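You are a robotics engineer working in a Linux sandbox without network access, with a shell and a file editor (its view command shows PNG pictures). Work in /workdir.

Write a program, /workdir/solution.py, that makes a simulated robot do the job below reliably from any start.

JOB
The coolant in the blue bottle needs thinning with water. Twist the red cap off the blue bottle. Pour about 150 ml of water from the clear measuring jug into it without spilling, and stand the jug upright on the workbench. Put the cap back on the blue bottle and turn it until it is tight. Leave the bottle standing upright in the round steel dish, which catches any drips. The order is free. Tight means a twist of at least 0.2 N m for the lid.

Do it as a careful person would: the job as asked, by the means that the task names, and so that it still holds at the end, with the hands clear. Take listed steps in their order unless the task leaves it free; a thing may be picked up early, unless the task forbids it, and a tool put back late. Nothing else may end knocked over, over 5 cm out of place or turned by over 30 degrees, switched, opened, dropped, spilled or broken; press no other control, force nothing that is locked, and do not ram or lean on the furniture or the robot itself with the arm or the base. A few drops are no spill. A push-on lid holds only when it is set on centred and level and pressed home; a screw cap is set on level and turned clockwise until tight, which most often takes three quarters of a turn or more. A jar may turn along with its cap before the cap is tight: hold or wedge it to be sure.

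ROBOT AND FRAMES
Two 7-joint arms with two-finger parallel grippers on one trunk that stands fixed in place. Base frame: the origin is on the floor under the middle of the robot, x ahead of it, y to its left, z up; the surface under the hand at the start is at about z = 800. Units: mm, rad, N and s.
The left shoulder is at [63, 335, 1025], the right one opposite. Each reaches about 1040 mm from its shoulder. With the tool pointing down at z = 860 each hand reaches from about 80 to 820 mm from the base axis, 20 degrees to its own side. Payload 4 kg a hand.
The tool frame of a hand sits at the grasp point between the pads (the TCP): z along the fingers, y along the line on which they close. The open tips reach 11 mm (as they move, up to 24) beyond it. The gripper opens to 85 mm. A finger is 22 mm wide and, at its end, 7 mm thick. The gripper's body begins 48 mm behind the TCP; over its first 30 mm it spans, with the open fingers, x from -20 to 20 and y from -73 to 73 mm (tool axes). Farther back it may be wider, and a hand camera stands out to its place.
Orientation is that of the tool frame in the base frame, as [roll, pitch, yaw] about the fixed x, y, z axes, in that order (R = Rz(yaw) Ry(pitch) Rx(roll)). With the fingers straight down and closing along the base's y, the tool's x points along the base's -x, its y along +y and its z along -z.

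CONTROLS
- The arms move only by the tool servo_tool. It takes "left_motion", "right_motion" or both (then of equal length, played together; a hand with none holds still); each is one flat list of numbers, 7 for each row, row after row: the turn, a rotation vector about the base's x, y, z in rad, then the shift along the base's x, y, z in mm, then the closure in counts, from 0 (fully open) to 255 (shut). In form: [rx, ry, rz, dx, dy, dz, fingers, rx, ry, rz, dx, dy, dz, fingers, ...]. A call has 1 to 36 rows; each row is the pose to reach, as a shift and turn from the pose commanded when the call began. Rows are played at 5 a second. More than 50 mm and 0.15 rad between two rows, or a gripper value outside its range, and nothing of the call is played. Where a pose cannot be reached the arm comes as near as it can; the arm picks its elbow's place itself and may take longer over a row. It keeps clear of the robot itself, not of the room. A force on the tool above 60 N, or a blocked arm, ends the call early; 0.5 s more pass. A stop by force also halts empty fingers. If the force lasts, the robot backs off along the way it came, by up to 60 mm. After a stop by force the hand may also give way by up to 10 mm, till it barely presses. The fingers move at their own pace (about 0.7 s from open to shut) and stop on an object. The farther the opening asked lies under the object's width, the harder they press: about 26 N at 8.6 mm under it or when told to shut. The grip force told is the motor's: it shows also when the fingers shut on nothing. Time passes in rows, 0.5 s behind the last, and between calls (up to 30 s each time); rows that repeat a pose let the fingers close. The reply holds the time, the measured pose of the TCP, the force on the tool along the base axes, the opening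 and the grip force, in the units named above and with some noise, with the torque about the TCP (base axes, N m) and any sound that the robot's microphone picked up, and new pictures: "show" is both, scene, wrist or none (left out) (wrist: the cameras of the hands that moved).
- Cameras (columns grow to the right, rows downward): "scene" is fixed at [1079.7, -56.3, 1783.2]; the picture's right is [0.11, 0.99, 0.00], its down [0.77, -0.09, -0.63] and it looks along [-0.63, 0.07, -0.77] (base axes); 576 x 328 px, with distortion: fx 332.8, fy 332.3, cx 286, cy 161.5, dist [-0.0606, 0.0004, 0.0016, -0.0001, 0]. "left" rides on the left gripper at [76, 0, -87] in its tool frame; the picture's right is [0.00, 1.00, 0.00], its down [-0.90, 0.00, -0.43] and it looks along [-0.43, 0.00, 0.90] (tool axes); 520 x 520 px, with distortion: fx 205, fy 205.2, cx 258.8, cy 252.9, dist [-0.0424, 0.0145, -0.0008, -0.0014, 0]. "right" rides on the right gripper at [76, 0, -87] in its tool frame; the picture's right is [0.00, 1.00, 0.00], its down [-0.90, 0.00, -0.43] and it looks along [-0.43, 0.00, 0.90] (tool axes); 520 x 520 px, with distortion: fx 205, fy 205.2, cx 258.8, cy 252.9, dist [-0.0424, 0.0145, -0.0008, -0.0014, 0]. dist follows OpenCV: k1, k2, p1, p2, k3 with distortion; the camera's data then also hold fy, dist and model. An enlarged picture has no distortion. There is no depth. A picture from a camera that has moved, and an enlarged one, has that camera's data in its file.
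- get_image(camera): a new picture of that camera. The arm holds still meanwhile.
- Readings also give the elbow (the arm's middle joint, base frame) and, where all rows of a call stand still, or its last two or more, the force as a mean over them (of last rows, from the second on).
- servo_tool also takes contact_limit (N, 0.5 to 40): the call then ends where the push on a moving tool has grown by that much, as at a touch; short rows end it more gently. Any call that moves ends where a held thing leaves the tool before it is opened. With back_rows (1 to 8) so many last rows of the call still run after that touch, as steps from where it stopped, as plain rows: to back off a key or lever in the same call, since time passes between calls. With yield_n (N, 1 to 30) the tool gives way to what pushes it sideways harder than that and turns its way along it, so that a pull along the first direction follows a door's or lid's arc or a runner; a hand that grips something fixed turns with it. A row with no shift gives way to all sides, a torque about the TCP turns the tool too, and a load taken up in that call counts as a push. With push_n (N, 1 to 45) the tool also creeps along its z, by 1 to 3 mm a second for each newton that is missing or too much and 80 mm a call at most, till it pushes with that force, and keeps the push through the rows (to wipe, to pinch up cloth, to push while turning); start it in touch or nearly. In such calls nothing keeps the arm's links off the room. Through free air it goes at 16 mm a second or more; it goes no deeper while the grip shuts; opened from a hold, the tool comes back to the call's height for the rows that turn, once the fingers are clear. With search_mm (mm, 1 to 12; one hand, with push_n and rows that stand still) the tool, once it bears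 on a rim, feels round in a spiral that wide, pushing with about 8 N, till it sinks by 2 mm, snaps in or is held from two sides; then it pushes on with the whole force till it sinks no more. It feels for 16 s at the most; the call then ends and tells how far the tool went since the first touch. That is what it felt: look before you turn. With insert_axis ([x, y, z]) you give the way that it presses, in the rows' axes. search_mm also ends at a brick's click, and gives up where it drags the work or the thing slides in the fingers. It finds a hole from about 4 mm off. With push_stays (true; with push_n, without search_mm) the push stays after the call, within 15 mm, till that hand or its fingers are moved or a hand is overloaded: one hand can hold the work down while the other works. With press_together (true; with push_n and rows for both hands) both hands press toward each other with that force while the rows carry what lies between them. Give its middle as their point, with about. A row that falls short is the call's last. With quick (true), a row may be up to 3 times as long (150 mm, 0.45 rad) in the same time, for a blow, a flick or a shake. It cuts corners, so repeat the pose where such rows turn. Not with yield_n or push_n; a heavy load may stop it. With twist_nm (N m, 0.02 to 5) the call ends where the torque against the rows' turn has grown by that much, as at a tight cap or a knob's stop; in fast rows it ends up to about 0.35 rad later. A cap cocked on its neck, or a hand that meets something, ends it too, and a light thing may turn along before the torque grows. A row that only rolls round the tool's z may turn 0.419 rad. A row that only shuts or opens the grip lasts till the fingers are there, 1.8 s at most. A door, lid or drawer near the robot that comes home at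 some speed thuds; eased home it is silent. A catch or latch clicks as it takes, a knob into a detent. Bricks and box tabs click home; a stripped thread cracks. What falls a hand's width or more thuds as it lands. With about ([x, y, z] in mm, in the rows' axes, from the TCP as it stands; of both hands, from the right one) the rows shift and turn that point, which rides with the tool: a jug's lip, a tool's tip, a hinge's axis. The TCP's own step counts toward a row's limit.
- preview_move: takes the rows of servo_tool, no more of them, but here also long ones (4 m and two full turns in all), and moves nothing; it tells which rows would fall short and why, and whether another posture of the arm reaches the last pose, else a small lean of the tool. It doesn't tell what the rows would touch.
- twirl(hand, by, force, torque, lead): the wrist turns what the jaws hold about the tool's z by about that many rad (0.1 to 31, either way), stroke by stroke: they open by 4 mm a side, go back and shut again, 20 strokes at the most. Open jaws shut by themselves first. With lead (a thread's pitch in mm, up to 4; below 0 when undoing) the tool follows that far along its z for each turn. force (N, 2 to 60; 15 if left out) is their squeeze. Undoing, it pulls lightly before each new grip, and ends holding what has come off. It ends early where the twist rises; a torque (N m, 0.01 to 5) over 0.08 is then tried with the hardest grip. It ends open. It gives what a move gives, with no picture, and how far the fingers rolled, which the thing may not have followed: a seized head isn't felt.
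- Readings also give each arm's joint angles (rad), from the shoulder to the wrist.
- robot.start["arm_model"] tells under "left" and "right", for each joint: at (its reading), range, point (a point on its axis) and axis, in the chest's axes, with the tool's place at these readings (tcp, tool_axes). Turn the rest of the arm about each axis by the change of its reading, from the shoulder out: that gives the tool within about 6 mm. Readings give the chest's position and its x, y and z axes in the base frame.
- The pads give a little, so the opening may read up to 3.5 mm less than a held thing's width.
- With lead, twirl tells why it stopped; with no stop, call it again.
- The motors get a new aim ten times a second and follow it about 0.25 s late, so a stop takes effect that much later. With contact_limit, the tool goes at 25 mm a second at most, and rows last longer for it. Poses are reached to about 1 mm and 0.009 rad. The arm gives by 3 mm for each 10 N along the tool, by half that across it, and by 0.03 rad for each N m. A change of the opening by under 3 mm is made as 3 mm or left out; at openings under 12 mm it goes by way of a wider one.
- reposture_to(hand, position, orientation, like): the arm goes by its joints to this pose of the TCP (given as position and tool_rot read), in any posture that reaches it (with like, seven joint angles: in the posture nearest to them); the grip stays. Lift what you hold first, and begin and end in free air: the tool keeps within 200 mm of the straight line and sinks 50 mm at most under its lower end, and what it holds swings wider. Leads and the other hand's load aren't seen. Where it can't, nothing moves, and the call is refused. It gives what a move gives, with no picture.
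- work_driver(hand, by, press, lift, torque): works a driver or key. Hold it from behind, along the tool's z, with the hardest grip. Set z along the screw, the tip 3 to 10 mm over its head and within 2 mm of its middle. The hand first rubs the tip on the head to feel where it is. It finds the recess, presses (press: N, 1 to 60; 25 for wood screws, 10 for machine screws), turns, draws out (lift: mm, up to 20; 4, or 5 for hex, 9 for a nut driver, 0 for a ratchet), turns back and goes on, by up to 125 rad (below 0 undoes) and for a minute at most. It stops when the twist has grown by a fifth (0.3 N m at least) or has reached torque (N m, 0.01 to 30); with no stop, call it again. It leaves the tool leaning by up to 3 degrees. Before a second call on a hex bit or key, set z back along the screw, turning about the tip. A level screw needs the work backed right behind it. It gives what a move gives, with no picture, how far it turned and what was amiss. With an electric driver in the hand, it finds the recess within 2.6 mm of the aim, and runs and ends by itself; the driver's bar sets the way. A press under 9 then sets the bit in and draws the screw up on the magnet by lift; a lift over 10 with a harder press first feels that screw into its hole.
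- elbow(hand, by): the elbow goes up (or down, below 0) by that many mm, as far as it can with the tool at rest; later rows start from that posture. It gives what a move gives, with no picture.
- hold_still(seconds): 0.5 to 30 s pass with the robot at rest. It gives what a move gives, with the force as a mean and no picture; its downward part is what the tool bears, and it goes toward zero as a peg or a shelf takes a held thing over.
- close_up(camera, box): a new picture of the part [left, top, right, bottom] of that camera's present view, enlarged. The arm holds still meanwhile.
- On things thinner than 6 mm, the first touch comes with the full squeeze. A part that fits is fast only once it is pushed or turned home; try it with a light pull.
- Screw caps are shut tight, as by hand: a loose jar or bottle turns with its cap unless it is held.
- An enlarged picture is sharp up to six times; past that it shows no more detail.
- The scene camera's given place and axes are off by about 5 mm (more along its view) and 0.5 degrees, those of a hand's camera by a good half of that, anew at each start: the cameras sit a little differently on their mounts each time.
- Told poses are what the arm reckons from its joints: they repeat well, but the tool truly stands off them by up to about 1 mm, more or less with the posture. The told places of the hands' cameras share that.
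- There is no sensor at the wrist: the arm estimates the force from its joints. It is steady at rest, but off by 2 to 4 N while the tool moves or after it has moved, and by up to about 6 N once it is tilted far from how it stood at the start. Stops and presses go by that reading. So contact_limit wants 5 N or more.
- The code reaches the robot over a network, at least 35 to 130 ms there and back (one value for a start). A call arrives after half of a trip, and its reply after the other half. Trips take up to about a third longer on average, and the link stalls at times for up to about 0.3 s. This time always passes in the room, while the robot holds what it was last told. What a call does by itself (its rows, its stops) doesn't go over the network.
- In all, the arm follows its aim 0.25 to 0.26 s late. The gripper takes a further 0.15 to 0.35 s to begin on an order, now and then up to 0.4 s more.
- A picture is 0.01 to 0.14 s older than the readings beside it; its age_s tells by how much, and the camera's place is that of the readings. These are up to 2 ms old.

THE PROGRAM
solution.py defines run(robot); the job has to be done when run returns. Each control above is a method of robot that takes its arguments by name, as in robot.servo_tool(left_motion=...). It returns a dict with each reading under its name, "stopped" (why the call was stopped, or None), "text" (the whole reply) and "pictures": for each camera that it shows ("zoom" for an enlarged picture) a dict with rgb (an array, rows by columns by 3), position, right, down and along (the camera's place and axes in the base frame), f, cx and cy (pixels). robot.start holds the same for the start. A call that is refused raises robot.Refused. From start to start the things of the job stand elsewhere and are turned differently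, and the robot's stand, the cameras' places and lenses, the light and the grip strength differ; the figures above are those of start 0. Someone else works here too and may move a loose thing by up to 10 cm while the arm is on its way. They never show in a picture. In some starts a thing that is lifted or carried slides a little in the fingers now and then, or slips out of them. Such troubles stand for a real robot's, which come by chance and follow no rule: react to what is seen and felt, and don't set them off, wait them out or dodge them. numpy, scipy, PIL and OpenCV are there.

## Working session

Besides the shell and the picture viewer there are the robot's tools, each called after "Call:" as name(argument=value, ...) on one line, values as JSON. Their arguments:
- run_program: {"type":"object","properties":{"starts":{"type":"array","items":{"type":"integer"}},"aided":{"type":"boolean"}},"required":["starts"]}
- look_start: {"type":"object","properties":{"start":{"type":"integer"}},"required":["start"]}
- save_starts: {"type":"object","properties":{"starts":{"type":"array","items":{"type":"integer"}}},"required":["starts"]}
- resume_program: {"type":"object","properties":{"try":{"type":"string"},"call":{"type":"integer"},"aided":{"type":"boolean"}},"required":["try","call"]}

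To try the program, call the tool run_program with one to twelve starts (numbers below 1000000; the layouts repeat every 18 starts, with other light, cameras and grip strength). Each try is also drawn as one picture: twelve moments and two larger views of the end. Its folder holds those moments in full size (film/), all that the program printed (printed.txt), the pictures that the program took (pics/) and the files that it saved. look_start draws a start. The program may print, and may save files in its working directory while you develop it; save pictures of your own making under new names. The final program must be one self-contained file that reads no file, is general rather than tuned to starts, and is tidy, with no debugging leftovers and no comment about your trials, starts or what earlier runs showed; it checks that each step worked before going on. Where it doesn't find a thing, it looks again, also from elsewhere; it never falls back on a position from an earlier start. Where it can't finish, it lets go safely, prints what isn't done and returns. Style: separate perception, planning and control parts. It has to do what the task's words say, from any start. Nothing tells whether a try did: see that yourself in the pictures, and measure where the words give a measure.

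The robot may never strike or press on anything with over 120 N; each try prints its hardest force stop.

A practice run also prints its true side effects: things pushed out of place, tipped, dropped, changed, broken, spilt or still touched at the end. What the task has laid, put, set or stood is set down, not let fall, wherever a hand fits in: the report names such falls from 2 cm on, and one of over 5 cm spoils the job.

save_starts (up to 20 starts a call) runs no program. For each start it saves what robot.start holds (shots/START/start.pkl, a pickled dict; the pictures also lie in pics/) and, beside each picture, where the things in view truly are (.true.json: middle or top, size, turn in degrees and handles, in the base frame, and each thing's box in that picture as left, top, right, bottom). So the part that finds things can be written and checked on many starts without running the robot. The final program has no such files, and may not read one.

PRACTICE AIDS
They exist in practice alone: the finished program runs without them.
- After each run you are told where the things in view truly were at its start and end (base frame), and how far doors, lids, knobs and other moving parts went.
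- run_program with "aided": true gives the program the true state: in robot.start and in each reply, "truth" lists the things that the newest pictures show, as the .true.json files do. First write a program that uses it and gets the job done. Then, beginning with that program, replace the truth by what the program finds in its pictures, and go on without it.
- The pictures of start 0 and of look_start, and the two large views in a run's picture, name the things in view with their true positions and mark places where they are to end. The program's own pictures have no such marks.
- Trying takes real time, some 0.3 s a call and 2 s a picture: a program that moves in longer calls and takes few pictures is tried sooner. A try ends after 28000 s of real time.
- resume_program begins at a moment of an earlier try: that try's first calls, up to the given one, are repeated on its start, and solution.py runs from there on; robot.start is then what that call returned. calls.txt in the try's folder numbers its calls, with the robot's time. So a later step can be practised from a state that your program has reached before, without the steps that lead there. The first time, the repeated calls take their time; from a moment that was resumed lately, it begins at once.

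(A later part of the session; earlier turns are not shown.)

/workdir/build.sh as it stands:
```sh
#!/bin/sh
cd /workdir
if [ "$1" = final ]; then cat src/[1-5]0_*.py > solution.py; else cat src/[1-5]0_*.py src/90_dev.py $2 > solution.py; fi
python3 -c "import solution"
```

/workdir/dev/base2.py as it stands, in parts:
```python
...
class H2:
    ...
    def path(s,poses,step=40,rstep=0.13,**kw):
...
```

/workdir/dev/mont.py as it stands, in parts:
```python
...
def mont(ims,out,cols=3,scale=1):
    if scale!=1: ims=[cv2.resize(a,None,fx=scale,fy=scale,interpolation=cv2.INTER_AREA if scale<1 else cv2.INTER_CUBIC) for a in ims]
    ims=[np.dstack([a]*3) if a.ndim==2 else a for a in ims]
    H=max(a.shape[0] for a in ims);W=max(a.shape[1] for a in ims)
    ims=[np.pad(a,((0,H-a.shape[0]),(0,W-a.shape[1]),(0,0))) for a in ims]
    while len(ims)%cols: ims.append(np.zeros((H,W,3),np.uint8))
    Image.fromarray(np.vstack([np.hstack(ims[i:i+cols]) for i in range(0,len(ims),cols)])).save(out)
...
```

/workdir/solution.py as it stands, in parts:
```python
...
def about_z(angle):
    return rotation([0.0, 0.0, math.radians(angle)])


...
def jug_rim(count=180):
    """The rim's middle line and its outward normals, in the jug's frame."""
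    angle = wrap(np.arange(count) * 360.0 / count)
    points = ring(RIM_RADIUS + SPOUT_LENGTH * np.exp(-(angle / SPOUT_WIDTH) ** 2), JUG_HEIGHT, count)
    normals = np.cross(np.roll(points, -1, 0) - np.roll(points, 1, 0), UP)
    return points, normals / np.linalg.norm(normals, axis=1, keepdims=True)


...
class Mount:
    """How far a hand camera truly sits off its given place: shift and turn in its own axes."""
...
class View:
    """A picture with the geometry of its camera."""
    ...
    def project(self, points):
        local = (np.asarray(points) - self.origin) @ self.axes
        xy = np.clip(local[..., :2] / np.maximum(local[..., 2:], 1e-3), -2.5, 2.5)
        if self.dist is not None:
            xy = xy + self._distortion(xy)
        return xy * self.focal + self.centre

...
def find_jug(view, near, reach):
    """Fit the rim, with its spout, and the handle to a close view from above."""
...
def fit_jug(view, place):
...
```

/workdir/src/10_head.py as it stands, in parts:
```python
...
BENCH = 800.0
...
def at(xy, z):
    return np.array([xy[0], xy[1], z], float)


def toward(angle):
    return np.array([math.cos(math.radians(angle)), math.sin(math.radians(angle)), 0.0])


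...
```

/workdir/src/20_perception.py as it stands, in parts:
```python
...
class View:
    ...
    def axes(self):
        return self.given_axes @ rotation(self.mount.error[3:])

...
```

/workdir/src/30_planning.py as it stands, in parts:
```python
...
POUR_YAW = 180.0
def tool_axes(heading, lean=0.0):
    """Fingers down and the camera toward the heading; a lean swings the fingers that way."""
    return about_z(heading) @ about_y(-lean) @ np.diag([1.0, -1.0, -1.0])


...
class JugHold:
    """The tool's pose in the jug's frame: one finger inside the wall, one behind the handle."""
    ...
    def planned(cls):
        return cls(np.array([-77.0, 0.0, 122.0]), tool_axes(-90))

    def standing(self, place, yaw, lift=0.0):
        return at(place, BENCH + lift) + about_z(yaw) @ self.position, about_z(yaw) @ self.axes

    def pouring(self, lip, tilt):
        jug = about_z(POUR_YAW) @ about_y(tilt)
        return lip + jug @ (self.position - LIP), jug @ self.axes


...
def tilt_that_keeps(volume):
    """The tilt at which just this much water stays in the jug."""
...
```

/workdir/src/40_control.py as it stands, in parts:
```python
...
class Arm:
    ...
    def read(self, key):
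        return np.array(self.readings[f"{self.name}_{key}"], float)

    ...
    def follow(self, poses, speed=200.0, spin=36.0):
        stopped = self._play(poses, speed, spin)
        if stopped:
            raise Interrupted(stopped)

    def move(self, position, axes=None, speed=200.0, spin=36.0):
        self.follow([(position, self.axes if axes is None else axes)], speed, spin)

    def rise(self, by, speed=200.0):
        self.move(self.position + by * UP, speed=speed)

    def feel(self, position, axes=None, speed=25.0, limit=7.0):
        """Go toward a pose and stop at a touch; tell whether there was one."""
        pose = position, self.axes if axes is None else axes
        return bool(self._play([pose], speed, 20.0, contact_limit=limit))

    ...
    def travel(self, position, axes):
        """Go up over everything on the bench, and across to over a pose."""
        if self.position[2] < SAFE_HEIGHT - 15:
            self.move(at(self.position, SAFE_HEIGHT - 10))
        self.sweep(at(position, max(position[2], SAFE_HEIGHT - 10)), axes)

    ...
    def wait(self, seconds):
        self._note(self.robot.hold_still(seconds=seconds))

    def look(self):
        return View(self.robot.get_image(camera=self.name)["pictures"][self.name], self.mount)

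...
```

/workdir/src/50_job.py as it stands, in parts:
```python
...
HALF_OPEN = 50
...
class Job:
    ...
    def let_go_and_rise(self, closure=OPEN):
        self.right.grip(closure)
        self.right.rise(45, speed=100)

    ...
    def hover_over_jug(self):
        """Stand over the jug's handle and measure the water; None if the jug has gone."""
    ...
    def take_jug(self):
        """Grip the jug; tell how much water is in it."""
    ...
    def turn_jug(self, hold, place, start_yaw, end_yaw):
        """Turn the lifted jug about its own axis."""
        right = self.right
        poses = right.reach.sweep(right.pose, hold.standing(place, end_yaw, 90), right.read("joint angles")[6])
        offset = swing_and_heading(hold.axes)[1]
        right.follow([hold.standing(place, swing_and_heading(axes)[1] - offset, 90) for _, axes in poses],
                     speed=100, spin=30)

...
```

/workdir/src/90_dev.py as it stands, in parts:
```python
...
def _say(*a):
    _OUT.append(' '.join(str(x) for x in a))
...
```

```bash
cd /workdir && cat src/50_job.py src/90_dev.py dev/exp7.py
```

```text
# ----------------------------------------------------------------------------------------------
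# The job, step by step
# ----------------------------------------------------------------------------------------------

SIDE_POSTURE = (-0.6, 1.3, -1.0, 1.6, -0.3, 1.3, 1.9)
CAP_GRIP, JUG_GRIP, SIDE_GRIP = 39.4, 48.8, 57.0
HALF_OPEN = 50
TRIES = 4


class Job:
    def __init__(self, robot):
        readings = dict(robot.start)
        self.left, self.right = Arm(robot, readings, "left"), Arm(robot, readings, "right")
        self.first_views = [self.right.first_view, self.left.first_view]
        self.bottle = self.jug = self.dish = self.cap = None

    # Looking for things

    def overviews(self):
        """Wide views of the bench: from where the hand is, then from other places."""
        yield self.right.look()
        for ahead, aside in [(420, 100), (420, -80), (420, 330), (650, 150), (650, -50)]:
            if self.right.go_to_look(self.right.reach.shoulder[:2] + [ahead, aside], LOOK_HEIGHT + 80):
                yield self.right.look()

    def search(self, name, last_seen, guess, inspect):
        """Inspect the place where a thing was last seen, then the places that wide views suggest."""
        def places():
            if last_seen is None:
                yield from (place for view in self.first_views for place in guess(view))
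            else:
                yield last_seen
            yield from (place for view in self.overviews() for place in guess(view))

        for place in places():
            found = inspect(place) if self.right.go_to_look(place) else None
            if found is not None:
                return found
        raise Failed(f"the {name} was not found")

    def within(self, places, distance):
        return [place for place in places if 230 < gap(place, self.right.reach.shoulder) < distance]

    def reach_grid(self):
        return Grid(self.right.reach.shoulder[:2] + [500, 150], 450, 4.0)

    def locate_bottle(self):
        def guess(view):
            return [bottle.place for bottle in [find_bottle(view)] if bottle]

        def inspect(place):
            return find_bottle(self.right.look_closely(at(place, BENCH + SHOULDER_HEIGHT), 110))

        self.bottle = self.search("bottle", self.bottle and self.bottle.place, guess, inspect)

    def locate_jug(self):
        def guess(view):
            return self.within(likely_jugs(view, self.reach_grid()), 700)[:2]

        def inspect(place):
            return find_jug(self.right.look_closely(at(place, BENCH + JUG_HEIGHT), 135), place, 55)

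        self.jug = self.search("jug", self.jug and self.jug.place, guess, inspect)

    def locate_dish(self):
        def guess(view):
            return self.within(likely_dishes(view, self.reach_grid()), 900)

        def inspect(place):
            return find_dish(self.right.look_closely(at(place, BENCH + DISH_HEIGHT), 140), place, 50)

        self.dish = self.search("dish", self.dish, guess, inspect)

    def locate_loose_cap(self):
        def guess(view):
            return self.within([top[:2] for top, _ in find_caps(view, BENCH + CAP_HEIGHT)], 700)

        def inspect(place):
            sighting = self.sight_cap(at(place, BENCH + CAP_HEIGHT), 70)
            return sighting and sighting[0][:2]

        self.cap = self.search("cap", self.cap, guess, inspect)

    def sight_cap(self, top, radius=45):
        """The cap's top, outline and picture, if it stands about there."""
        view = self.right.look_closely(top - CAP_HEIGHT / 2 * UP, radius)
        return next(((found, contour, view) for found, contour in find_caps(view, top[2])), None)

    # The bottle

    def take_by_cap(self, heading, lean, foot=BENCH):
        """Close the right hand on the cap of the standing bottle; tell whether it was there."""
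        top = at(self.bottle.place, foot + BOTTLE_HEIGHT)
        self.right.travel(*cap_pose(top + 45 * UP, heading, lean))
        sighting = self.sight_cap(top)
        if not sighting or gap(sighting[0], top) > 12:
            return False
        top = sighting[0]
        self.right.move(*cap_pose(top + 35 * UP, heading, lean))
        if not self.right.feel(*cap_pose(top, heading, lean)):
            self.right.grip(SHUT)
            if self.right.holds(CAP_GRIP):
                self.bottle.place = top[:2]
                return True
        self.let_go_and_rise()
        return False

    def let_go_and_rise(self, closure=OPEN):
        self.right.grip(closure)
        self.right.rise(45, speed=100)

    def set_down(self, expected, depth=10):
        """Lower what the right hand holds, which should land after so many mm, till it lands."""
        if expected > 12:
            self.right.rise(12 - expected, speed=60)
        return self.right.feel(self.right.position - (min(expected, 12) + depth) * UP, speed=12, limit=5.0)

    def carry(self, route):
        shift = self.right.position[:2] - self.bottle.place
        self.right.follow([(at(place + shift, self.right.position[2]), self.right.axes) for place in route], speed=80)
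        self.bottle.place = route[-1]

    def bring_bottle(self):
        """Stand the bottle between the arms, its narrow side toward the left hand."""
        right, reach = self.right, self.right.reach
        self.left.travel(self.left.reach.shoulder + [340, 0, 180], tool_axes(0))
        self.locate_jug()
        self.locate_bottle()
        views = [right.look()]
        right.go_to_look(handy_place(self.left.reach, reach), LOOK_HEIGHT + 60)
        bench = BenchMap(views + [right.look()], self.bottle)
        spot = choose_work_spot(bench, self.jug, self.left.reach, reach)
        for _ in range(TRIES + 1):
            self.locate_bottle()
            turn = wrap(2 * (SIDE_HEADING - self.bottle.yaw)) / 2
            if gap(self.bottle.place, spot) < 20 and abs(turn) < 8:
                return
            heading = reach.outward(self.bottle.place) - turn / 3
            lean = reach.least_lean([at(self.bottle.place, SAFE_HEIGHT)], heading)
            if not self.take_by_cap(heading, lean):
                continue
            try:
                right.rise(18, speed=40)
                self.carry(choose_route(self.bottle.place, spot, bench, self.jug))
                right.sweep(*cap_pose(at(spot, BENCH + BOTTLE_HEIGHT + 18), heading + turn, lean), spin=30)
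            except Interrupted:
                pass
            if right.holds(CAP_GRIP):
                self.set_down(18)
            self.let_go_and_rise()
        raise Failed("the bottle could not be brought to the work spot")

    def calibrate_camera(self):
        """Look at the cap from several sides to learn how the right camera sits."""
        right = self.right
        for _ in range(TRIES):
            top = at(self.bottle.place, BENCH + BOTTLE_HEIGHT)
            outward = right.reach.outward(top)
            sightings = [self.sight_cap(top)]
            for roll, aside, height in [(90, 0, 45), (0, 70, 50), (-90, 0, 45)]:
                right.travel(top + height * UP + aside * toward(outward - 110), tool_axes(outward + roll))
                sightings.append(self.sight_cap(top))
            if all(sightings):
                place, misfit = calibrate(right.mount, [(view, contour) for _, contour, view in sightings], top)
                if misfit < 0.5:
                    self.bottle.place = place
                    return
            right.mount.error = np.zeros(6)
            self.locate_bottle()
        raise Failed("the views of the cap do not agree")

    def hold_bottle(self):
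        """Take the bottle by its flat faces with the left hand."""
        left = self.left
        position, axes = side_pose(self.bottle, 130)
        left.reposture(position + 170 * UP, axes, SIDE_POSTURE)
        left.move(*side_pose(self.bottle, 75), speed=120)
        left.keep_elbow_up()
        touched = left.feel(*side_pose(self.bottle))
        left.grip(SHUT)
        if touched or not left.holds(SIDE_GRIP):
            raise Failed("the left hand did not get the bottle")

    def release_bottle(self):
        left = self.left
        left.grip(OPEN)
        left.move(left.position - 110 * left.axes[:, 2], speed=80)
        left.rise(150)

    # The cap

    def uncap(self):
        right = self.right
        heading = right.reach.outward(self.bottle.place)
        if not self.take_by_cap(heading, 0):
            raise Failed("the cap was not where it should be")
        for _ in range(TRIES):
            right.twirl(by=-12.0, force=26.0, lead=-3.0)
            if right.holds(CAP_GRIP) and not right.feel(right.position + 25 * UP, limit=10.0):
                return
        raise Failed("the cap did not come off")

    def park_cap(self, bench):
        right = self.right
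        self.cap, heading = choose_cap_spot(bench, self.bottle, self.jug, right.reach)
        position, axes = cap_pose(at(self.cap, BENCH + CAP_HEIGHT), heading)
        right.travel(position, axes)
        right.move(position + 25 * UP, speed=120)
        self.set_down(25)
        self.let_go_and_rise(HALF_OPEN)

    def fetch_cap(self):
        right = self.right
        for _ in range(TRIES):
            self.locate_loose_cap()
            heading = choose_cap_heading(self.cap, self.bottle, self.jug, right.reach)
            top = at(self.cap, BENCH + CAP_HEIGHT)
            right.travel(*cap_pose(top, heading))
            right.closure = HALF_OPEN
            right.move(*cap_pose(top + 45 * UP, heading), speed=120)
            sighting = self.sight_cap(top)
            if sighting and gap(sighting[0], top) < 12:
                right.move(*cap_pose(sighting[0] + 30 * UP, heading))
                if not right.feel(*cap_pose(sighting[0], heading)):
                    right.grip(SHUT)
                    if right.holds(CAP_GRIP):
                        return
            self.let_go_and_rise()
        raise Failed("the cap could not be picked up")

    def recap(self):
        right = self.right
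        top = at(self.bottle.place, BENCH + BOTTLE_HEIGHT)
        heading = SIDE_HEADING + 90
        self.fetch_cap()
        right.travel(*cap_pose(top, heading))
        right.move(*cap_pose(top + 28 * UP, heading), speed=60)
        self.left.look_closely(top + 5 * UP, 40)
        right.feel(*cap_pose(top - 5 * UP, heading), speed=12, limit=6.0)
        self.left.look_closely(top + 5 * UP, 40)
        right.twirl(by=14.0, force=20.0, lead=3.0, torque=0.5)
        self.let_go_and_rise()
        self.left.look_closely(top + 5 * UP, 40)

    # The jug

    def hover_over_jug(self):
        """Stand over the jug's handle and measure the water; None if the jug has gone."""
        right = self.right
        right.closure = HALF_OPEN
        position, axes = JugHold.planned().standing(self.jug.place, self.jug.yaw, 90)
        if np.linalg.norm(right.position - position) > 100:
            right.travel(position, axes)
        right.move(position, axes, speed=120)
        view = right.look_closely(at(self.jug.place, BENCH + 110), 125)
        jug = find_jug(view, self.jug.place, 25)
        if jug is None or gap(jug.place, self.jug.place) > 10 or abs(wrap(jug.yaw - self.jug.yaw)) > 10:
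            return None
        self.jug = jug
        level, contrast = water_level(view, jug)
        return volume_at_level(level)

    def take_jug(self):
        """Grip the jug; tell how much water is in it."""
        right = self.right
        for _ in range(TRIES):
            self.locate_jug()
            volume = self.hover_over_jug()
            if volume is None:
                continue
            position, axes = JugHold.planned().standing(self.jug.place, self.jug.yaw)
            right.move(position + 55 * UP, axes)
            if not right.feel(position, axes, limit=6.0):
                right.grip(SHUT)
                if right.holds(JUG_GRIP):
                    return volume
            self.let_go_and_rise(HALF_OPEN)
        raise Failed("the jug could not be gripped")

    def turn_jug(self, hold, place, start_yaw, end_yaw):
        """Turn the lifted jug about its own axis."""
        right = self.right
        poses = right.reach.sweep(right.pose, hold.standing(place, end_yaw, 90), right.read("joint angles")[6])
        offset = swing_and_heading(hold.axes)[1]
        right.follow([hold.standing(place, swing_and_heading(axes)[1] - offset, 90) for _, axes in poses],
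                     speed=100, spin=30)

    def pour(self, dose):
        right, left = self.right, self.left
        mouth = at(self.bottle.place, BENCH + MOUTH_HEIGHT)
        behind = -toward(POUR_YAW)
        aside = toward(POUR_YAW + 90)
        stations = [mouth + 40 * behind + 200 * aside + 10 * UP, mouth + 55 * behind + 24 * UP, mouth + 8 * behind + 24 * UP]
        frames = [(stations[0] + 85 * behind + 5 * UP, 125), (mouth + 35 * behind, 62)]
        backgrounds = [left.look_closely(*frame) for frame in frames]
        volume = self.take_jug()
        hold = JugHold.planned()
        onset, end = tilt_that_keeps(volume), tilt_that_keeps(volume - dose)
        ready = onset - 7
        lay_by = stations[0] + LIP[0] * behind
        right.rise(15, speed=30)
        right.move(*hold.standing(self.jug.place, self.jug.yaw, 90), speed=80)
        right.move(*hold.standing(lay_by, self.jug.yaw, 90), speed=80)
        self.turn_jug(hold, lay_by, self.jug.yaw, POUR_YAW)
        right.follow([hold.pouring(stations[0], tilt) for tilt in np.linspace(0, ready, 12)], speed=80, spin=12)
        left.look_closely(*frames[0])
        right.follow([hold.pouring(stations[1] + 60 * aside, ready), hold.pouring(stations[1], ready)], speed=50)
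        left.look_closely(*frames[1])
        right.move(*hold.pouring(stations[2], ready), speed=30)
        left.look_closely(*frames[1])
        hold = self.correct_hold(hold)

        def over_mouth(tilt):
            return hold.pouring(mouth + lip_over_mouth(tilt), tilt)

        right.follow([over_mouth(tilt) for tilt in (ready + 2, onset - 2)], speed=15, spin=3)
        right.follow([over_mouth(tilt) for tilt in np.linspace(onset - 2, end, 5)], speed=15, spin=1.8)
        right.wait(4)
        right.follow([over_mouth(tilt) for tilt in np.linspace(end, end - 10, 4)], speed=40, spin=10)
        right.wait(1)
        right.follow([hold.pouring(lip, ready) for lip in (stations[2], stations[1], stations[1] + 60 * aside, stations[0])],
                     speed=60, spin=10)
        right.follow([hold.pouring(stations[0], tilt) for tilt in np.linspace(ready, 0, 12)], speed=80, spin=15)
        self.turn_jug(hold, lay_by, POUR_YAW, self.jug.yaw)
        right.move(*hold.standing(self.jug.place, self.jug.yaw, 90), speed=80)
        self.set_down(90)
        self.let_go_and_rise(HALF_OPEN)
        return volume - self.hover_over_jug()

    def correct_hold(self, hold):
        return hold

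    # The dish

    def stand_in_dish(self):
        right, reach = self.right, self.right.reach
        self.locate_dish()
        bench = BenchMap([right.look()], self.bottle)
        lift = DISH_HEIGHT + 18
        heading = reach.outward(self.dish)
        lean = reach.least_lean([at(self.dish, BENCH + BOTTLE_HEIGHT + lift + 15)], heading)
        self.release_bottle()
        self.locate_bottle()
        if not self.take_by_cap(heading, lean):
            raise Failed("the bottle could not be taken")
        right.rise(18, speed=40)
        via, _ = choose_route(self.bottle.place, self.dish, bench, self.jug)
        short = self.dish + 150 * unit(via - self.dish)
        self.carry([short] if gap(via, self.dish) < 150 else [via, short])
        right.look_closely(at(self.dish, BENCH + DISH_HEIGHT), 140)
        right.rise(lift - 18, speed=60)
        self.carry([self.dish])
        right.look_closely(at(self.dish, BENCH + DISH_HEIGHT), 140)
        self.set_down(lift - DISH_FLOOR, depth=DISH_FLOOR + 8)
        self.let_go_and_rise()
        right.go_to_look(self.dish)
        right.look_closely(at(self.dish, BENCH + DISH_HEIGHT), 140)

    def do(self):
        self.bring_bottle()
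        bench = BenchMap([self.right.look()], self.bottle)
        self.calibrate_camera()
        self.hold_bottle()
        self.left.look_closely(at(self.bottle.place, BENCH + BOTTLE_HEIGHT + 5), 40)
        self.uncap()
        self.park_cap(bench)
        self.left.look_closely(at(self.bottle.place, BENCH + BOTTLE_HEIGHT + 5), 40)
        print("poured", self.pour(DOSE))
        self.recap()
        self.stand_in_dish()


def run(robot):
    Job(robot).do()


# ---- development overlay ----
import pickle, inspect as _inspect, traceback as _tb, time as _time
_LOG = []; _T = {}; _OUT = []
def _say(*a):
    _OUT.append(' '.join(str(x) for x in a))
def _truth(reply):
    for t in reply.get('truth') or []:
        if t['name'] == 'lid' and t['centre'][0] > 1000: continue
        _T[t['name']] = t
def _caller():
    names = [f.function for f in _inspect.stack()[2:9] if f.function not in ('wrapped', 'places', '<genexpr>', '<listcomp>', 'do', 'run', '_run', 'search')]
    return '<'.join(names[:4])
def _brief(n):
    t = _T.get(n)
    return None if t is None else (t['centre'], t.get('yaw'), t.get('tilt'))
class _Spy:
    def __init__(s, robot): s.r = robot; s.start = robot.start; s.Refused = robot.Refused; s.n = 0; s.t = 0; _truth(robot.start)
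    def __getattr__(s, k):
        f = getattr(s.r, k)
        def call(**kw):
            o = f(**kw); s.n += 1; _truth(o); s.t = o.get('time') or s.t
            ex = [l[:230] for l in o['text'].split('\n') if not l.startswith(('left_', 'right_', 'chest', 'time', 'truth', 'stopped in', 'stops so', 'hardest')) and 'joints allow' not in l]
            if k in ('get_image', 'close_up'): ex = []
            if o.get('stopped') or ex:
                _say(f'  [{s.n} t{s.t:.0f}]', k, _caller(), '|', (o.get('stopped') or '')[:110], ex, 'R', o.get('right_position'), o.get('right_opening'))
            for h in ('left', 'right'):
                if o.get(h + '_elbow') and o[h + '_elbow'][2] < 990: _say('  LOW ELBOW', h, o[h + '_elbow'], _caller())
            return o
        return call
def _wrap_look(name):
    old = getattr(Arm, name)
    def wrapped(self, *a):
        v = old(self, *a)
        _LOG.append(dict(tag=_caller(), arm=self.name, kind=name, pic=v.picture, args=a, mount=self.mount.error.copy(), truth=dict(_T), n=self.robot.n,
                         readings={k: x for k, x in self.readings.items() if k.startswith(('left_', 'right_'))}))
        return v
    setattr(Arm, name, wrapped)
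_wrap_look('look'); _wrap_look('look_closely')
def _jug_true():
    J = _T['measuring jug']; yaw = J['yaw'] + 180
    return np.array(J['centre'][:2]) + 14 * toward(yaw)[:2], yaw
def _wrap_step(name):
    old = getattr(Job, name)
    def wrapped(self, *a, **k):
        r = old(self, *a, **k); info = ''
        if 'coolant bottle' in _T:
            if name in ('locate_bottle', 'calibrate_camera', 'take_by_cap', 'hold_bottle'):
                B = _T['coolant bottle']; info = f"err {(self.bottle.place - B['centre'][:2]).round(1)} {wrap(2 * (self.bottle.yaw - B['yaw'])) / 2:.1f} {_brief('coolant bottle')}"
            if name in ('locate_jug', 'hover_over_jug'):
                c, yaw = _jug_true(); info = f"err {(self.jug.place - c).round(1)} {wrap(self.jug.yaw - yaw):.1f} s{self.jug.score:.2f} {_brief('measuring jug')}"
            if name == 'locate_dish': info = f"err {(self.dish - _T['steel parts dish']['centre'][:2]).round(1)}"
            if name == 'locate_loose_cap': info = f"err {(self.cap - _T['lid']['centre'][:2]).round(1)} {_brief('lid')}"
            if name == 'recap': info = f"{_brief('lid')} {_brief('coolant bottle')}"
        if name == 'calibrate_camera': info += f" mount {(self.right.mount.error * [1, 1, 1, 57.3, 57.3, 57.3]).round(2)}"
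        if name == 'hold_bottle': info += f" {self.left.read('joint angles').round(2)} {self.left.read('elbow')} {self.left.read('opening')} {self.left.read('gripper_force')}"
        if name == 'take_jug': info += f" q {self.right.read('joint angles').round(2)} {self.right.read('opening')} {self.right.read('gripper_force')}"
        if name == 'park_cap': info += f" at {self.cap}"
        _say(f'[{self.right.robot.n} t{self.right.robot.t:.0f}]', name, np.round(r, 1) if isinstance(r, float) else r, info)
        return r
    setattr(Job, name, wrapped)
for _n in ('locate_bottle locate_jug locate_dish locate_loose_cap take_by_cap bring_bottle calibrate_camera hold_bottle uncap park_cap '
           'fetch_cap recap hover_over_jug take_jug pour stand_in_dish').split():
    if hasattr(Job, _n): _wrap_step(_n)
_run = run
def run(robot):
    t0 = _time.process_time()
    try:
        _run(_Spy(robot))
    except Exception:
        _say(_tb.format_exc()); print(_tb.format_exc()[-300:])
    finally:
        _say('cpu', round(_time.process_time() - t0, 1))
        open('log.txt', 'w').write('\n'.join(_OUT) + '\n')
        pickle.dump(_LOG, open('views.pkl', 'wb'))

def _exp(robot):
    job = Job(robot); R = job.right
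    job.left.travel(job.left.reach.shoulder + [340, 0, 180], tool_axes(0))
    for depth in (122., 108.):
        h = JugHold(np.array([-77., 0, depth]), tool_axes(-90))
        def tell(tag):
            R.look(); J = _T['measuring jug']; Jx = R.axes @ h.axes.T; c = R.position + Jx @ (np.array([-14, 0, 72.5]) - h.position)
            _say(f'{depth} {tag} t{robot.t:.0f} tilt %.1f true' % np.degrees(np.arccos(min(Jx[2, 2], 1))), J['tilt'], ((J['centre'] - c) @ Jx).round(1), R.read('opening'), R.read('gripper_force'))
        job.locate_jug(); job.hover_over_jug(); p, y = job.jug.place, job.jug.yaw
        R.move(*h.standing(p, y, 55)); R.feel(*h.standing(p, y)); R.grip(SHUT); tell('shut')
        R.rise(15, speed=30); tell('lift15')
        R.wait(8); tell('wait')
        R.move(*h.standing(p, y, 60), speed=80); tell('lift60')
        for k in range(3):
            R.follow([h.standing(p + [0, -60], y, 60), h.standing(p, y, 60)], speed=60); tell('move')
        def tilted(t):
            Jx = about_z(y) @ about_y(t); return at(p, BENCH + 140) + Jx @ (h.position - [0, 0, 72]), Jx @ h.axes
        R.follow([tilted(t) for t in (0, 10, 20, 30)], speed=80, spin=12); tell('tilt')
        R.wait(5); tell('wait')
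        R.follow([tilted(t) for t in (20, 10, 0)], speed=80, spin=12); tell('back')
        R.move(*h.standing(p, y, 40)); R.feel(*h.standing(p, y, -8), speed=20, limit=6.)
        job.let_go_and_rise(HALF_OPEN)
_run = _exp
```

```bash
cd /workdir && ls runs | tail -20 && for s in 20 36; do echo == $s; cat runs/015_start$s/log.txt | cut -c1-170; done; cat dev/t16.py; cat dev/mont.py
```

```text
005_start25
005_start26
005_start27
005_start28
005_start29
006_start24
007_start24
008_start24
009_start24
010_start24
011_start24
012_start24
013_start24
014_start20
014_start31
015_start20
015_start24
015_start31
015_start36
015_start43
== 20
[6 t18] locate_jug None err [-2.2  2.9] -0.3 s1.00 ([482.0, -258.0, 872.0], 97.0, 0)
[10 t26] hover_over_jug 307.3 err [ 2.7 -0.7] -0.4 s0.86 ([482.0, -258.0, 872.0], 97.0, 0)
122.0 shut t32 tilt 0.4 true 0 [-1.2 -2.3 -0.2] 49.1 43.0
122.0 lift15 t34 tilt 0.4 true 1 [-1.3 -0.5 -1.9] 48.9 41.2
122.0 wait t42 tilt 0.1 true 1 [-1.2 -0.5 -1.5] 48.9 41.3
122.0 lift60 t44 tilt 0.1 true 1 [-1.7 -0.8 -1.6] 48.9 40.9
122.0 move t47 tilt 0.2 true 3 [-3.3 -0.6 -5.1] 48.3 39.8
122.0 move t49 tilt 0.3 true 3 [-3.2 -0.9 -4.4] 48.3 39.6
122.0 move t52 tilt 0.1 true 4 [-3.5 -0.9 -4.8] 48.3 39.4
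122.0 tilt t56 tilt 29.9 true 33 [-2.9 -0.9 -4.9] 48.3 39.7
122.0 wait t62 tilt 29.8 true 33 [-2.9 -1.  -4.9] 48.3 39.7
122.0 back t66 tilt 0.3 true 4 [-3.3 -1.6 -4.9] 48.3 39.7
  [34 t70] servo_tool _servo<_play<feel<_exp | stopped in row 11 (right hand): the force on the tool changed by as much as was asked; the commanded pose now  [] R [477.1,
[40 t80] locate_jug None err [-1.4  2.7] 0.2 s0.99 ([483.0, -254.0, 872.0], 99.0, 0)
[44 t89] hover_over_jug 307.4 err [ 2.1 -1.5] 0.3 s0.83 ([483.0, -254.0, 872.0], 99.0, 0)
108.0 shut t95 tilt 0.1 true 0 [-2.3 -1.6 -0. ] 50.5 42.3
108.0 lift15 t96 tilt 0.1 true 1 [-1.1 -0.4 -1.3] 49.7 40.1
108.0 wait t105 tilt 0.2 true 1 [-1.4 -0.3 -1. ] 49.7 39.6
108.0 lift60 t106 tilt 0.1 true 1 [-1.7 -0.1 -0.2] 49.7 39.8
108.0 move t109 tilt 0.2 true 0 [-1.9 -0.3 -1. ] 49.7 39.4
108.0 move t112 tilt 0.1 true 0 [-1.4 -0.3 -1.1] 49.7 39.3
108.0 move t115 tilt 0.1 true 0 [-2.1 -0.1 -1.3] 49.7 39.4
108.0 tilt t119 tilt 30.0 true 30 [-1.7 -0.5 -1.5] 49.7 39.3
108.0 wait t125 tilt 29.9 true 30 [-1.8 -0.3 -1.4] 49.7 39.0
108.0 back t129 tilt 0.2 true 2 [-2.4 -1.8 -5.5] 48.3 43.1
  [68 t133] servo_tool _servo<_play<feel<_exp | stopped in row 12 (right hand): the force on the tool changed by as much as was asked; the commanded pose now  [] R [474.6
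cpu 2.2
== 36
[5 t16] locate_jug None err [1.3 0.2] -0.5 s1.00 ([412.0, -254.0, 872.0], -142.0, 0)
[8 t20] hover_over_jug 393.9 err [2.2 0. ] -0.4 s0.76 ([412.0, -254.0, 872.0], -142.0, 0)
122.0 shut t26 tilt 0.1 true 0 [-1.6  0.8 -0.3] 49.1 40.3
122.0 lift15 t28 tilt 0.2 true 0 [-1.5  0.5 -1.6] 49.1 39.9
122.0 wait t36 tilt 0.4 true 0 [-1.6  0.5 -1.1] 49.1 40.4
122.0 lift60 t38 tilt 0.1 true 0 [-1.2  0.5 -0.8] 49.1 40.5
122.0 move t41 tilt 0.2 true 0 [-1.7 -0.4 -0.4] 48.9 39.6
122.0 move t44 tilt 0.1 true 0 [-1.4 -0.3 -1.2] 48.9 39.8
122.0 move t47 tilt 0.1 true 0 [-1.7  0.3 -0.4] 48.9 40.5
122.0 tilt t51 tilt 29.4 true 30 [-1.9 -0.1 -2.1] 48.9 40.2
122.0 wait t57 tilt 29.8 true 30 [-2.1  0.  -0.5] 48.9 39.5
122.0 back t60 tilt 0.4 true 1 [-1.8  0.6 -0.9] 48.9 40.5
  [32 t64] servo_tool _servo<_play<feel<_exp | stopped in row 12 (right hand): the force on the tool changed by as much as was asked; the commanded pose now  [] R [364.5,
[37 t71] locate_jug None err [0.7 1. ] -0.1 s1.00 ([414.0, -255.0, 872.0], -143.0, 0)
[40 t76] hover_over_jug 393.5 err [1.7 0.7] 0.2 s0.76 ([414.0, -255.0, 872.0], -143.0, 0)
108.0 shut t82 tilt 0.3 true 0 [-1.9  0.6 -0.4] 49.9 40.4
108.0 lift15 t84 tilt 0.3 true 2 [ -2.8   0.6 -12.7] 48.9 40.3
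108.0 wait t93 tilt 0.3 true 2 [ -3.    0.5 -12.7] 48.9 40.1
108.0 lift60 t94 tilt 0.6 true 3 [ -2.9   0.5 -12.8] 48.9 40.5
108.0 move t97 tilt 0.5 true 2 [ -3.    0.  -12.8] 48.9 40.0
108.0 move t100 tilt 0.1 true 4 [ -4.3   0.2 -18.5] 48.4 39.1
108.0 move t103 tilt 0.1 true 4 [ -4.3   1.6 -22. ] 47.6 36.5
108.0 tilt t107 tilt 29.6 true 34 [ -4.8   1.4 -22. ] 47.6 36.1
108.0 wait t113 tilt 29.8 true 34 [ -4.4   2.1 -22.3] 47.6 36.9
108.0 back t116 tilt 0.8 true 5 [ -4.2   1.9 -22.1] 47.6 37.0
  [64 t119] servo_tool _servo<_play<feel<_exp | stopped in row 7 (right hand): the force on the tool changed by as much as was asked; the commanded pose now l [] R [366.3
cpu 1.6
import sys; sys.path.insert(0,'/workdir')
from solution import *
import pickle
for r in sys.argv[1:]:
    L=pickle.load(open(r+'/views.pkl','rb')); print(r)
    for i,l in enumerate(L):
        R=l['readings']
        if l["arm"]=="left" and "pour" in l["tag"]:
            p=np.array(R['right_position']); A=Rotation.from_euler('xyz',R['right_tool_rot']).as_matrix(); h=JugHold.planned()
            Jx=A@h.axes.T; c=p+Jx@(np.array([-14,0,72.5])-h.position); J=l['truth']['measuring jug']
            print(i,l['tag'][:20],'tilt nominal %.1f true'%np.degrees(np.arccos(Jx[2,2])),J['tilt'],'yaw',J['yaw'],'centre err in jug frame',((J['centre']-c)@Jx).round(1),R['right_opening'],R['right_joint angles'],R['right_elbow'])
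import sys,pickle,numpy as np,cv2
from PIL import Image
def mont(ims,out,cols=3,scale=1):
    if scale!=1: ims=[cv2.resize(a,None,fx=scale,fy=scale,interpolation=cv2.INTER_AREA if scale<1 else cv2.INTER_CUBIC) for a in ims]
    ims=[np.dstack([a]*3) if a.ndim==2 else a for a in ims]
    H=max(a.shape[0] for a in ims);W=max(a.shape[1] for a in ims)
    ims=[np.pad(a,((0,H-a.shape[0]),(0,W-a.shape[1]),(0,0))) for a in ims]
    while len(ims)%cols: ims.append(np.zeros((H,W,3),np.uint8))
    Image.fromarray(np.vstack([np.hstack(ims[i:i+cols]) for i in range(0,len(ims),cols)])).save(out)
if __name__=='__main__':
    Z=pickle.load(open(sys.argv[1],'rb'))
    idx=eval(sys.argv[2]) if len(sys.argv)>2 else range(len(Z))
    mont([Z[i]['rgb'] for i in idx],'/workdir/v/a.png',int(sys.argv[3]) if len(sys.argv)>3 else 3,float(sys.argv[4]) if len(sys.argv)>4 else 1)
```

```bash
cd /workdir && sed -i 's/np.array(\[-77.0, 0.0, 122.0\])/np.array([-77.0, 0.0, 108.0])/' src/30_planning.py && sed -i 's/CAP_GRIP, JUG_GRIP, SIDE_GRIP = 39.4, 48.8, 57.0/CAP_GRIP, JUG_GRIP, SIDE_GRIP = 39.4, 49.8, 57.0/' src/50_job.py && cat > dev/exp8.py <<'EOF'

def _exp(robot):
    job = Job(robot); R = job.right
    job.left.travel(job.left.reach.shoulder + [340, 0, 180], tool_axes(0))
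    h = JugHold.planned()
    def tell(tag):
        R.look(); J = _T['measuring jug']; Jx = R.axes @ h.axes.T; c = R.position + Jx @ (np.array([-14, 0, 72.5]) - h.position)
        _say(f'{tag} t{robot.t:.0f} tilt %.1f true' % np.degrees(np.arccos(min(Jx[2, 2], 1))), J['tilt'], ((J['centre'] - c) @ Jx).round(1), R.read('opening'), R.read('gripper_force'))
    v0 = job.take_jug(); p, y = job.jug.place, job.jug.yaw
    _say(_T['measuring jug'])
    R.rise(15, speed=30); R.move(*h.standing(p, y, 90), speed=80); tell('lift')
    job.turn_jug(h, p, y, POUR_YAW)
    lip = at(p, BENCH + 230) + 72 * toward(POUR_YAW)
    onset, end = tilt_that_keeps(v0), tilt_that_keeps(v0 - 150)
    R.follow([h.pouring(lip, t) for t in np.linspace(0, onset - 5, 12)], speed=80, spin=12); tell('ready')
    R.follow([h.pouring(lip, t) for t in np.linspace(onset - 5, end, 5)], speed=15, spin=1.8)
    R.wait(4); tell('end')
    R.follow([h.pouring(lip, t) for t in np.linspace(end, end - 10, 4)], speed=40, spin=10); R.wait(1)
    R.follow([h.pouring(lip, t) for t in np.linspace(end - 10, 0, 12)], speed=80, spin=15)
    job.turn_jug(h, p, POUR_YAW, y)
    R.move(*h.standing(p, y, 40)); R.feel(*h.standing(p, y, -8), speed=20, limit=6.)
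    job.let_go_and_rise(HALF_OPEN)
    v1 = job.hover_over_jug()
    print('v0 %.1f v1 %.1f poured %.1f onset %.1f end %.1f' % (v0, v1, v0 - v1, onset, end))
_run = _exp
EOF
./build.sh dev dev/exp8.py
```

```text
(no output)
```

Call:
run_program(starts=[24,43,19,22,26], aided=true)

```text
start 24: the program ran to its end; ended at 92 s after 37 calls; force stops 0; side effects: spilled 73 ml or g; something was spilt; picture: runs/016_start24/film.png
truly, at the start (base frame, mm): coolant bottle middle [494.0, -90.0, 911.0], turned 3.0 degrees; measuring jug middle [482.0, -302.0, 872.0], turned 60.0 degrees; workbench top [833.0, 326.0, 800.0], turned -90.0 degrees; steel parts dish middle [775.0, -120.0, 821.0], turned -90.0 degrees; lid middle [494.0, -90.0, 1015.0], turned 3.0 degrees
truly, at the end (base frame, mm): coolant bottle middle [494.0, -90.0, 911.0], turned 3.0 degrees; measuring jug middle [482.0, -304.0, 872.0], turned 60.0 degrees; workbench top [833.0, 326.0, 800.0], turned -90.0 degrees; steel parts dish middle [775.0, -120.0, 821.0], turned -90.0 degrees; lid middle [494.0, -90.0, 1015.0], turned 3.0 degrees; pliers middle [723.0, -312.0, 808.0], turned -82.0 degrees; extension bar middle [702.0, 100.0, 807.0], turned 2.0 degrees
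v0 359.8 v1 284.2 poured 75.6 onset 54.9 end 61.9

start 43: the program ran to its end; ended at 87 s after 33 calls; force stops 0; side effects: spilled 87 ml or g; something was spilt; picture: runs/016_start43/film.png
truly, at the start (base frame, mm): coolant bottle middle [387.0, -112.0, 911.0], turned -40.0 degrees; measuring jug middle [416.0, -331.0, 872.0], turned -173.0 degrees; workbench top [732.0, 327.0, 800.0], turned -90.0 degrees; steel parts dish middle [675.0, -120.0, 821.0], turned -90.0 degrees; lid middle [387.0, -112.0, 1015.0], turned -40.0 degrees
truly, at the end (base frame, mm): coolant bottle middle [387.0, -112.0, 911.0], turned -40.0 degrees; measuring jug middle [415.0, -333.0, 872.0], turned -178.0 degrees; workbench top [732.0, 327.0, 800.0], turned -90.0 degrees; steel parts dish middle [675.0, -120.0, 821.0], turned -90.0 degrees; lid middle [387.0, -112.0, 1015.0], turned -40.0 degrees; pliers middle [623.0, -312.0, 808.0], turned -82.0 degrees
v0 350.0 v1 258.6 poured 91.4 onset 55.3 end 62.4

start 19: the program ran to its end; ended at 63 s after 26 calls; force stops 0; side effects: none; picture: runs/016_start19/film.png
truly, at the start (base frame, mm): coolant bottle middle [576.0, 27.0, 911.0], turned 130.0 degrees; measuring jug middle [542.0, -211.0, 872.0], turned 159.0 degrees; workbench top [833.0, 226.0, 800.0], turned -90.0 degrees; steel parts dish middle [775.0, -220.0, 821.0], turned -90.0 degrees; lid middle [576.0, 27.0, 1015.0], turned 130.0 degrees
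truly, at the end (base frame, mm): coolant bottle middle [576.0, 27.0, 911.0], turned 130.0 degrees; measuring jug middle [542.0, -211.0, 872.0], turned 159.0 degrees; workbench top [833.0, 226.0, 800.0], turned -90.0 degrees; steel parts dish middle [775.0, -220.0, 821.0], turned -90.0 degrees; lid middle [576.0, 27.0, 1015.0], turned 130.0 degrees; extension bar middle [702.0, 0.0, 807.0], turned 2.0 degrees; pliers middle [722.0, -412.0, 808.0], turned -82.0 degrees; new pump inlet nut middle [811.0, -7.0, 937.0], turned to -0.0 degrees (shut 0.0, open 360.0); new pump soap barb middle [903.0, -85.0, 880.0], slid to 0.0 (shut 0.0, open 0.0)
truly, parts that move: new pump inlet nut turns from 0 (shut) to 360 (open) degrees: -0 at the start, -0 to -0 on the way, -0 at the end; new pump soap barb slides from 0 (shut) to 0 (open) mm: 0 at the start, 0 to 0 on the way, 0 at the end
ne 1299, in _exp
    v0 = job.take_jug(); p, y = job.jug.place, job.jug.yaw
  File "solution.py", line 1261, in wrapped
    r = old(self, *a, **k); info = ''
  File "solution.py", line 1118, in take_jug
    raise Failed("the jug could not be gripped")
<run_path>.Failed: the jug could not be gripped

start 22: the program ran to its end; ended at 92 s after 33 calls; force stops 0; side effects: spilled 107 ml or g; something was spilt; picture: runs/016_start22/film.png
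truly, at the start (base frame, mm): coolant bottle middle [543.0, -156.0, 911.0], turned 24.0 degrees; measuring jug middle [567.0, -311.0, 872.0], turned -180.0 degrees; workbench top [833.0, 276.0, 800.0], turned -90.0 degrees; steel parts dish middle [807.0, -175.0, 821.0], turned -170.0 degrees; lid middle [543.0, -156.0, 1015.0], turned 24.0 degrees
truly, at the end (base frame, mm): coolant bottle middle [543.0, -156.0, 911.0], turned 24.0 degrees; measuring jug middle [565.0, -313.0, 872.0], turned 179.0 degrees; workbench top [833.0, 276.0, 800.0], turned -90.0 degrees; steel parts dish middle [807.0, -175.0, 821.0], turned -170.0 degrees; lid middle [543.0, -156.0, 1015.0], turned 24.0 degrees; pliers middle [722.0, -362.0, 808.0], turned -82.0 degrees
truly, parts that move: new pump soap barb slides from 0 (shut) to 0 (open) mm: 0 at the start, 0 to 0 on the way, 0 at the end; new pump inlet nut turns from 0 (shut) to 360 (open) degrees: -0 at the start, -0 to -0 on the way, -0 at the end
v0 307.8 v1 199.2 poured 108.6 onset 57.1 end 64.7

start 26: the program ran to its end; ended at 58 s after 26 calls; force stops 0; side effects: none; picture: runs/016_start26/film.png
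truly, at the start (base frame, mm): coolant bottle middle [480.0, -99.0, 911.0], turned -136.0 degrees; measuring jug middle [503.0, -381.0, 872.0], turned 2.0 degrees; workbench top [832.0, 277.0, 800.0], turned -90.0 degrees; steel parts dish middle [709.0, -171.0, 821.0], turned 0.0 degrees; lid middle [480.0, -99.0, 1015.0], turned -137.0 degrees
truly, at the end (base frame, mm): coolant bottle middle [480.0, -99.0, 911.0], turned -136.0 degrees; measuring jug middle [503.0, -381.0, 872.0], turned 2.0 degrees; workbench top [832.0, 277.0, 800.0], turned -90.0 degrees; steel parts dish middle [709.0, -171.0, 821.0], turned 0.0 degrees; pliers middle [723.0, -362.0, 808.0], turned -82.0 degrees; lid middle [480.0, -99.0, 1015.0], turned -137.0 degrees
ne 1299, in _exp
    v0 = job.take_jug(); p, y = job.jug.place, job.jug.yaw
  File "solution.py", line 1261, in wrapped
    r = old(self, *a, **k); info = ''
  File "solution.py", line 1118, in take_jug
    raise Failed("the jug could not be gripped")
<run_path>.Failed: the jug could not be gripped
```

```bash
cd /workdir && for s in 24 43 22 19 26; do echo == $s; cat runs/016_start$s/log.txt | cut -c1-260 | grep -v "^ *File\|^ *\^\|^    "; done
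```

```text
== 24
[5 t19] locate_jug None err [-0.7  4.3] 0.4 s0.99 ([482.0, -302.0, 872.0], 60.0, 0)
[8 t26] hover_over_jug None err [-0.7  4.3] 0.4 s0.99 ([482.0, -302.0, 872.0], 60.0, 0)
[11 t32] locate_jug None err [-0.8  4.8] 0.3 s0.98 ([482.0, -302.0, 872.0], 60.0, 0)
[14 t39] hover_over_jug 359.8 err [-2.5 -3. ] 0.6 s0.76 ([482.0, -302.0, 872.0], 60.0, 0)
[17 t46] take_jug 359.8  q [ 0.61  0.55  0.66  1.7  -0.38  1.02  2.81] 50.0 24.5
{'name': 'measuring jug', 'centre': [481.0, -303.0, 872.0], 'size': [173.0, 120.0, 145.0], 'yaw': 60.0, 'tilt': 0, 'foot_top_z': [800.0, 945.0], 'handles': [[522.0, -234.0, 880.0]]}
lift t48 tilt 0.2 true 0 [-1.7  0.4 -0.5] 50.0 24.7
ready t58 tilt 49.4 true 49 [-1.9  1.1 -0.9] 50.0 24.8
end t71 tilt 61.9 true 62 [-2.   0.8 -0.7] 50.0 24.1
  [33 t88] servo_tool _servo<_play<feel<_exp | stopped in row 13 (right hand): the force on the tool changed by as much as was asked; the commanded pose now  [] R [510.7, -250.2, 908.4] 49.6
[37 t92] hover_over_jug 284.2 err [-3.2 -3.1] 0.5 s0.75 ([482.0, -304.0, 872.0], 60.0, 0)
cpu 1.8
== 43
[5 t17] locate_jug None err [2.7 1.2] -0.3 s0.98 ([416.0, -331.0, 872.0], -173.0, 0)
[8 t22] hover_over_jug 350.0 err [ 0.9 -2.3] -0.2 s0.82 ([416.0, -331.0, 872.0], -173.0, 0)
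[11 t28] take_jug 350.0  q [ 0.22  0.17  0.3   2.19 -0.07  0.79 -1.33] 49.9 33.9
{'name': 'measuring jug', 'centre': [415.0, -332.0, 873.0], 'size': [173.0, 120.0, 145.0], 'yaw': -174.0, 'tilt': 0, 'foot_top_z': [800.0, 946.0], 'handles': [[336.0, -341.0, 879.0]]}
lift t31 tilt 0.3 true 0 [-1.7  2.1 -1.2] 49.9 33.7
ready t47 tilt 50.2 true 50 [-1.9  0.4 -0.5] 49.9 33.6
end t60 tilt 62.3 true 62 [-1.4  0.  -0.4] 49.9 32.8
  [29 t84] servo_tool _servo<_play<feel<_exp | stopped in row 11 (right hand): the force on the tool changed by as much as was asked; the commanded pose now  [] R [355.0, -341.1, 916.8] 48.8
[33 t87] hover_over_jug 258.6 err [-0.6 -3.3] 0.5 s0.81 ([415.0, -333.0, 872.0], -178.0, 0)
cpu 1.3
== 22
[5 t17] locate_jug None err [3.8 1.6] 0.0 s1.00 ([567.0, -311.0, 872.0], -180.0, 0)
[8 t22] hover_over_jug 307.8 err [-0.8 -3.2] -0.1 s0.85 ([567.0, -311.0, 872.0], -180.0, 0)
[11 t28] take_jug 307.8  q [ 0.76  0.69  1.17  1.76 -0.7   1.16 -0.95] 50.0 27.2
{'name': 'measuring jug', 'centre': [565.0, -312.0, 873.0], 'size': [173.0, 120.0, 145.0], 'yaw': 179.0, 'tilt': 0, 'foot_top_z': [800.0, 946.0], 'handles': [[485.0, -311.0, 879.0]]}
lift t31 tilt 0.3 true 0 [-1.8  1.9 -1.1] 50.0 27.3
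ready t48 tilt 51.8 true 52 [-2.7  1.3 -1.3] 49.6 27.5
end t62 tilt 65.1 true 65 [-2.1  1.6 -1.1] 50.0 27.9
  [29 t88] servo_tool _servo<_play<feel<_exp | stopped in row 12 (right hand): the force on the tool changed by as much as was asked; the commanded pose now  [] R [503.2, -314.0, 908.7] 49.6
[33 t92] hover_over_jug 199.2 err [-1.2 -3.5] -0.1 s0.78 ([565.0, -313.0, 872.0], 179.0, 0)
cpu 1.2
== 19
[5 t16] locate_jug None err [ 1.6 -2.1] -0.1 s0.97 ([542.0, -211.0, 872.0], 159.0, 0)
[8 t23] hover_over_jug None err [ 1.6 -2.1] -0.1 s0.97 ([542.0, -211.0, 872.0], 159.0, 0)
[11 t29] locate_jug None err [ 1.8 -2.1] 0.1 s0.97 ([542.0, -211.0, 872.0], 159.0, 0)
[14 t36] hover_over_jug None err [ 1.8 -2.1] 0.1 s0.97 ([542.0, -211.0, 872.0], 159.0, 0)
[17 t42] locate_jug None err [ 2.1 -2. ] 0.1 s0.96 ([542.0, -211.0, 872.0], 159.0, 0)
[20 t49] hover_over_jug None err [ 2.1 -2. ] 0.1 s0.96 ([542.0, -211.0, 872.0], 159.0, 0)
[23 t56] locate_jug None err [ 2.2 -2.3] 0.0 s0.97 ([542.0, -211.0, 872.0], 159.0, 0)
[26 t62] hover_over_jug None err [ 2.2 -2.3] 0.0 s0.97 ([542.0, -211.0, 872.0], 159.0, 0)
Traceback (most recent call last):
<run_path>.Failed: the jug could not be gripped

cpu 2.3
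== 26
[5 t19] locate_jug None err [-0.5  2.3] 0.2 s0.98 ([503.0, -381.0, 872.0], 2.0, 0)
[8 t25] hover_over_jug None err [-0.5  2.3] 0.2 s0.98 ([503.0, -381.0, 872.0], 2.0, 0)
[11 t30] locate_jug None err [-0.7  2.3] 0.1 s0.93 ([503.0, -381.0, 872.0], 2.0, 0)
[14 t36] hover_over_jug None err [-0.7  2.3] 0.1 s0.93 ([503.0, -381.0, 872.0], 2.0, 0)
[17 t41] locate_jug None err [-0.7  2.2] 0.2 s0.94 ([503.0, -381.0, 872.0], 2.0, 0)
[20 t46] hover_over_jug None err [-0.7  2.2] 0.2 s0.94 ([503.0, -381.0, 872.0], 2.0, 0)
[23 t52] locate_jug None err [-0.7  2.4] 0.3 s0.96 ([503.0, -381.0, 872.0], 2.0, 0)
[26 t58] hover_over_jug None err [-0.7  2.4] 0.3 s0.96 ([503.0, -381.0, 872.0], 2.0, 0)
Traceback (most recent call last):
<run_path>.Failed: the jug could not be gripped

cpu 2.7
```

```bash
cd /workdir && cat > dev/t17.py <<'EOF'
import sys; sys.path.insert(0,'/workdir'); sys.path.insert(0,'/workdir/dev')
from solution import *
from mont import mont
import pickle
ims=[]
for s in (19,26,24):
    L=pickle.load(open(f'runs/016_start{s}/views.pkl','rb'))
    l=[l for l in L if 'hover' in l['tag']][0]
    v=View(l['pic'],Mount()); J=l['truth']['measuring jug']; yaw=J['yaw']+180; c=np.array(J['centre'][:2])+14*toward(yaw)[:2]
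    f=fit_jug(v,c); print(f, c, find_jug(v,c,25))
    im=np.array(l['pic']['rgb']).copy()
    for p in v.project(jug_rim(60)[0]@about_z(yaw).T+at(c,BENCH)): cv2.circle(im,tuple(np.int32(p)),1,(255,0,0),-1)
    ims.append(im)
mont(ims,'v/a.png',3,0.8)
EOF
python3 dev/t17.py
```

```text
Jug(place=array([ 551.04838426, -218.96402373]), yaw=np.float64(-94.25515886796802), score=np.float64(0.2777777777777778)) [ 555.07012597 -216.01715129] Jug(place=array([ 547.54084773, -218.02427393]), yaw=np.float64(-111.2872636487566), score=np.float64(0.5611111111111111))
Jug(place=array([ 484.94829594, -381.81441581]), yaw=np.float64(166.70600046194454), score=np.float64(0.6611111111111111)) [ 489.00852842 -381.48859295] Jug(place=array([ 484.85495746, -381.7910356 ]), yaw=np.float64(37.458403902600764), score=np.float64(0.5722222222222222))
Jug(place=array([ 472.58011212, -317.26808423]), yaw=np.float64(-119.4735391506016), score=np.float64(0.7277777777777777)) [ 475.         -314.12435565] Jug(place=array([ 472.54690476, -317.42528148]), yaw=np.float64(106.82478409757982), score=np.float64(0.5388888888888889))
```

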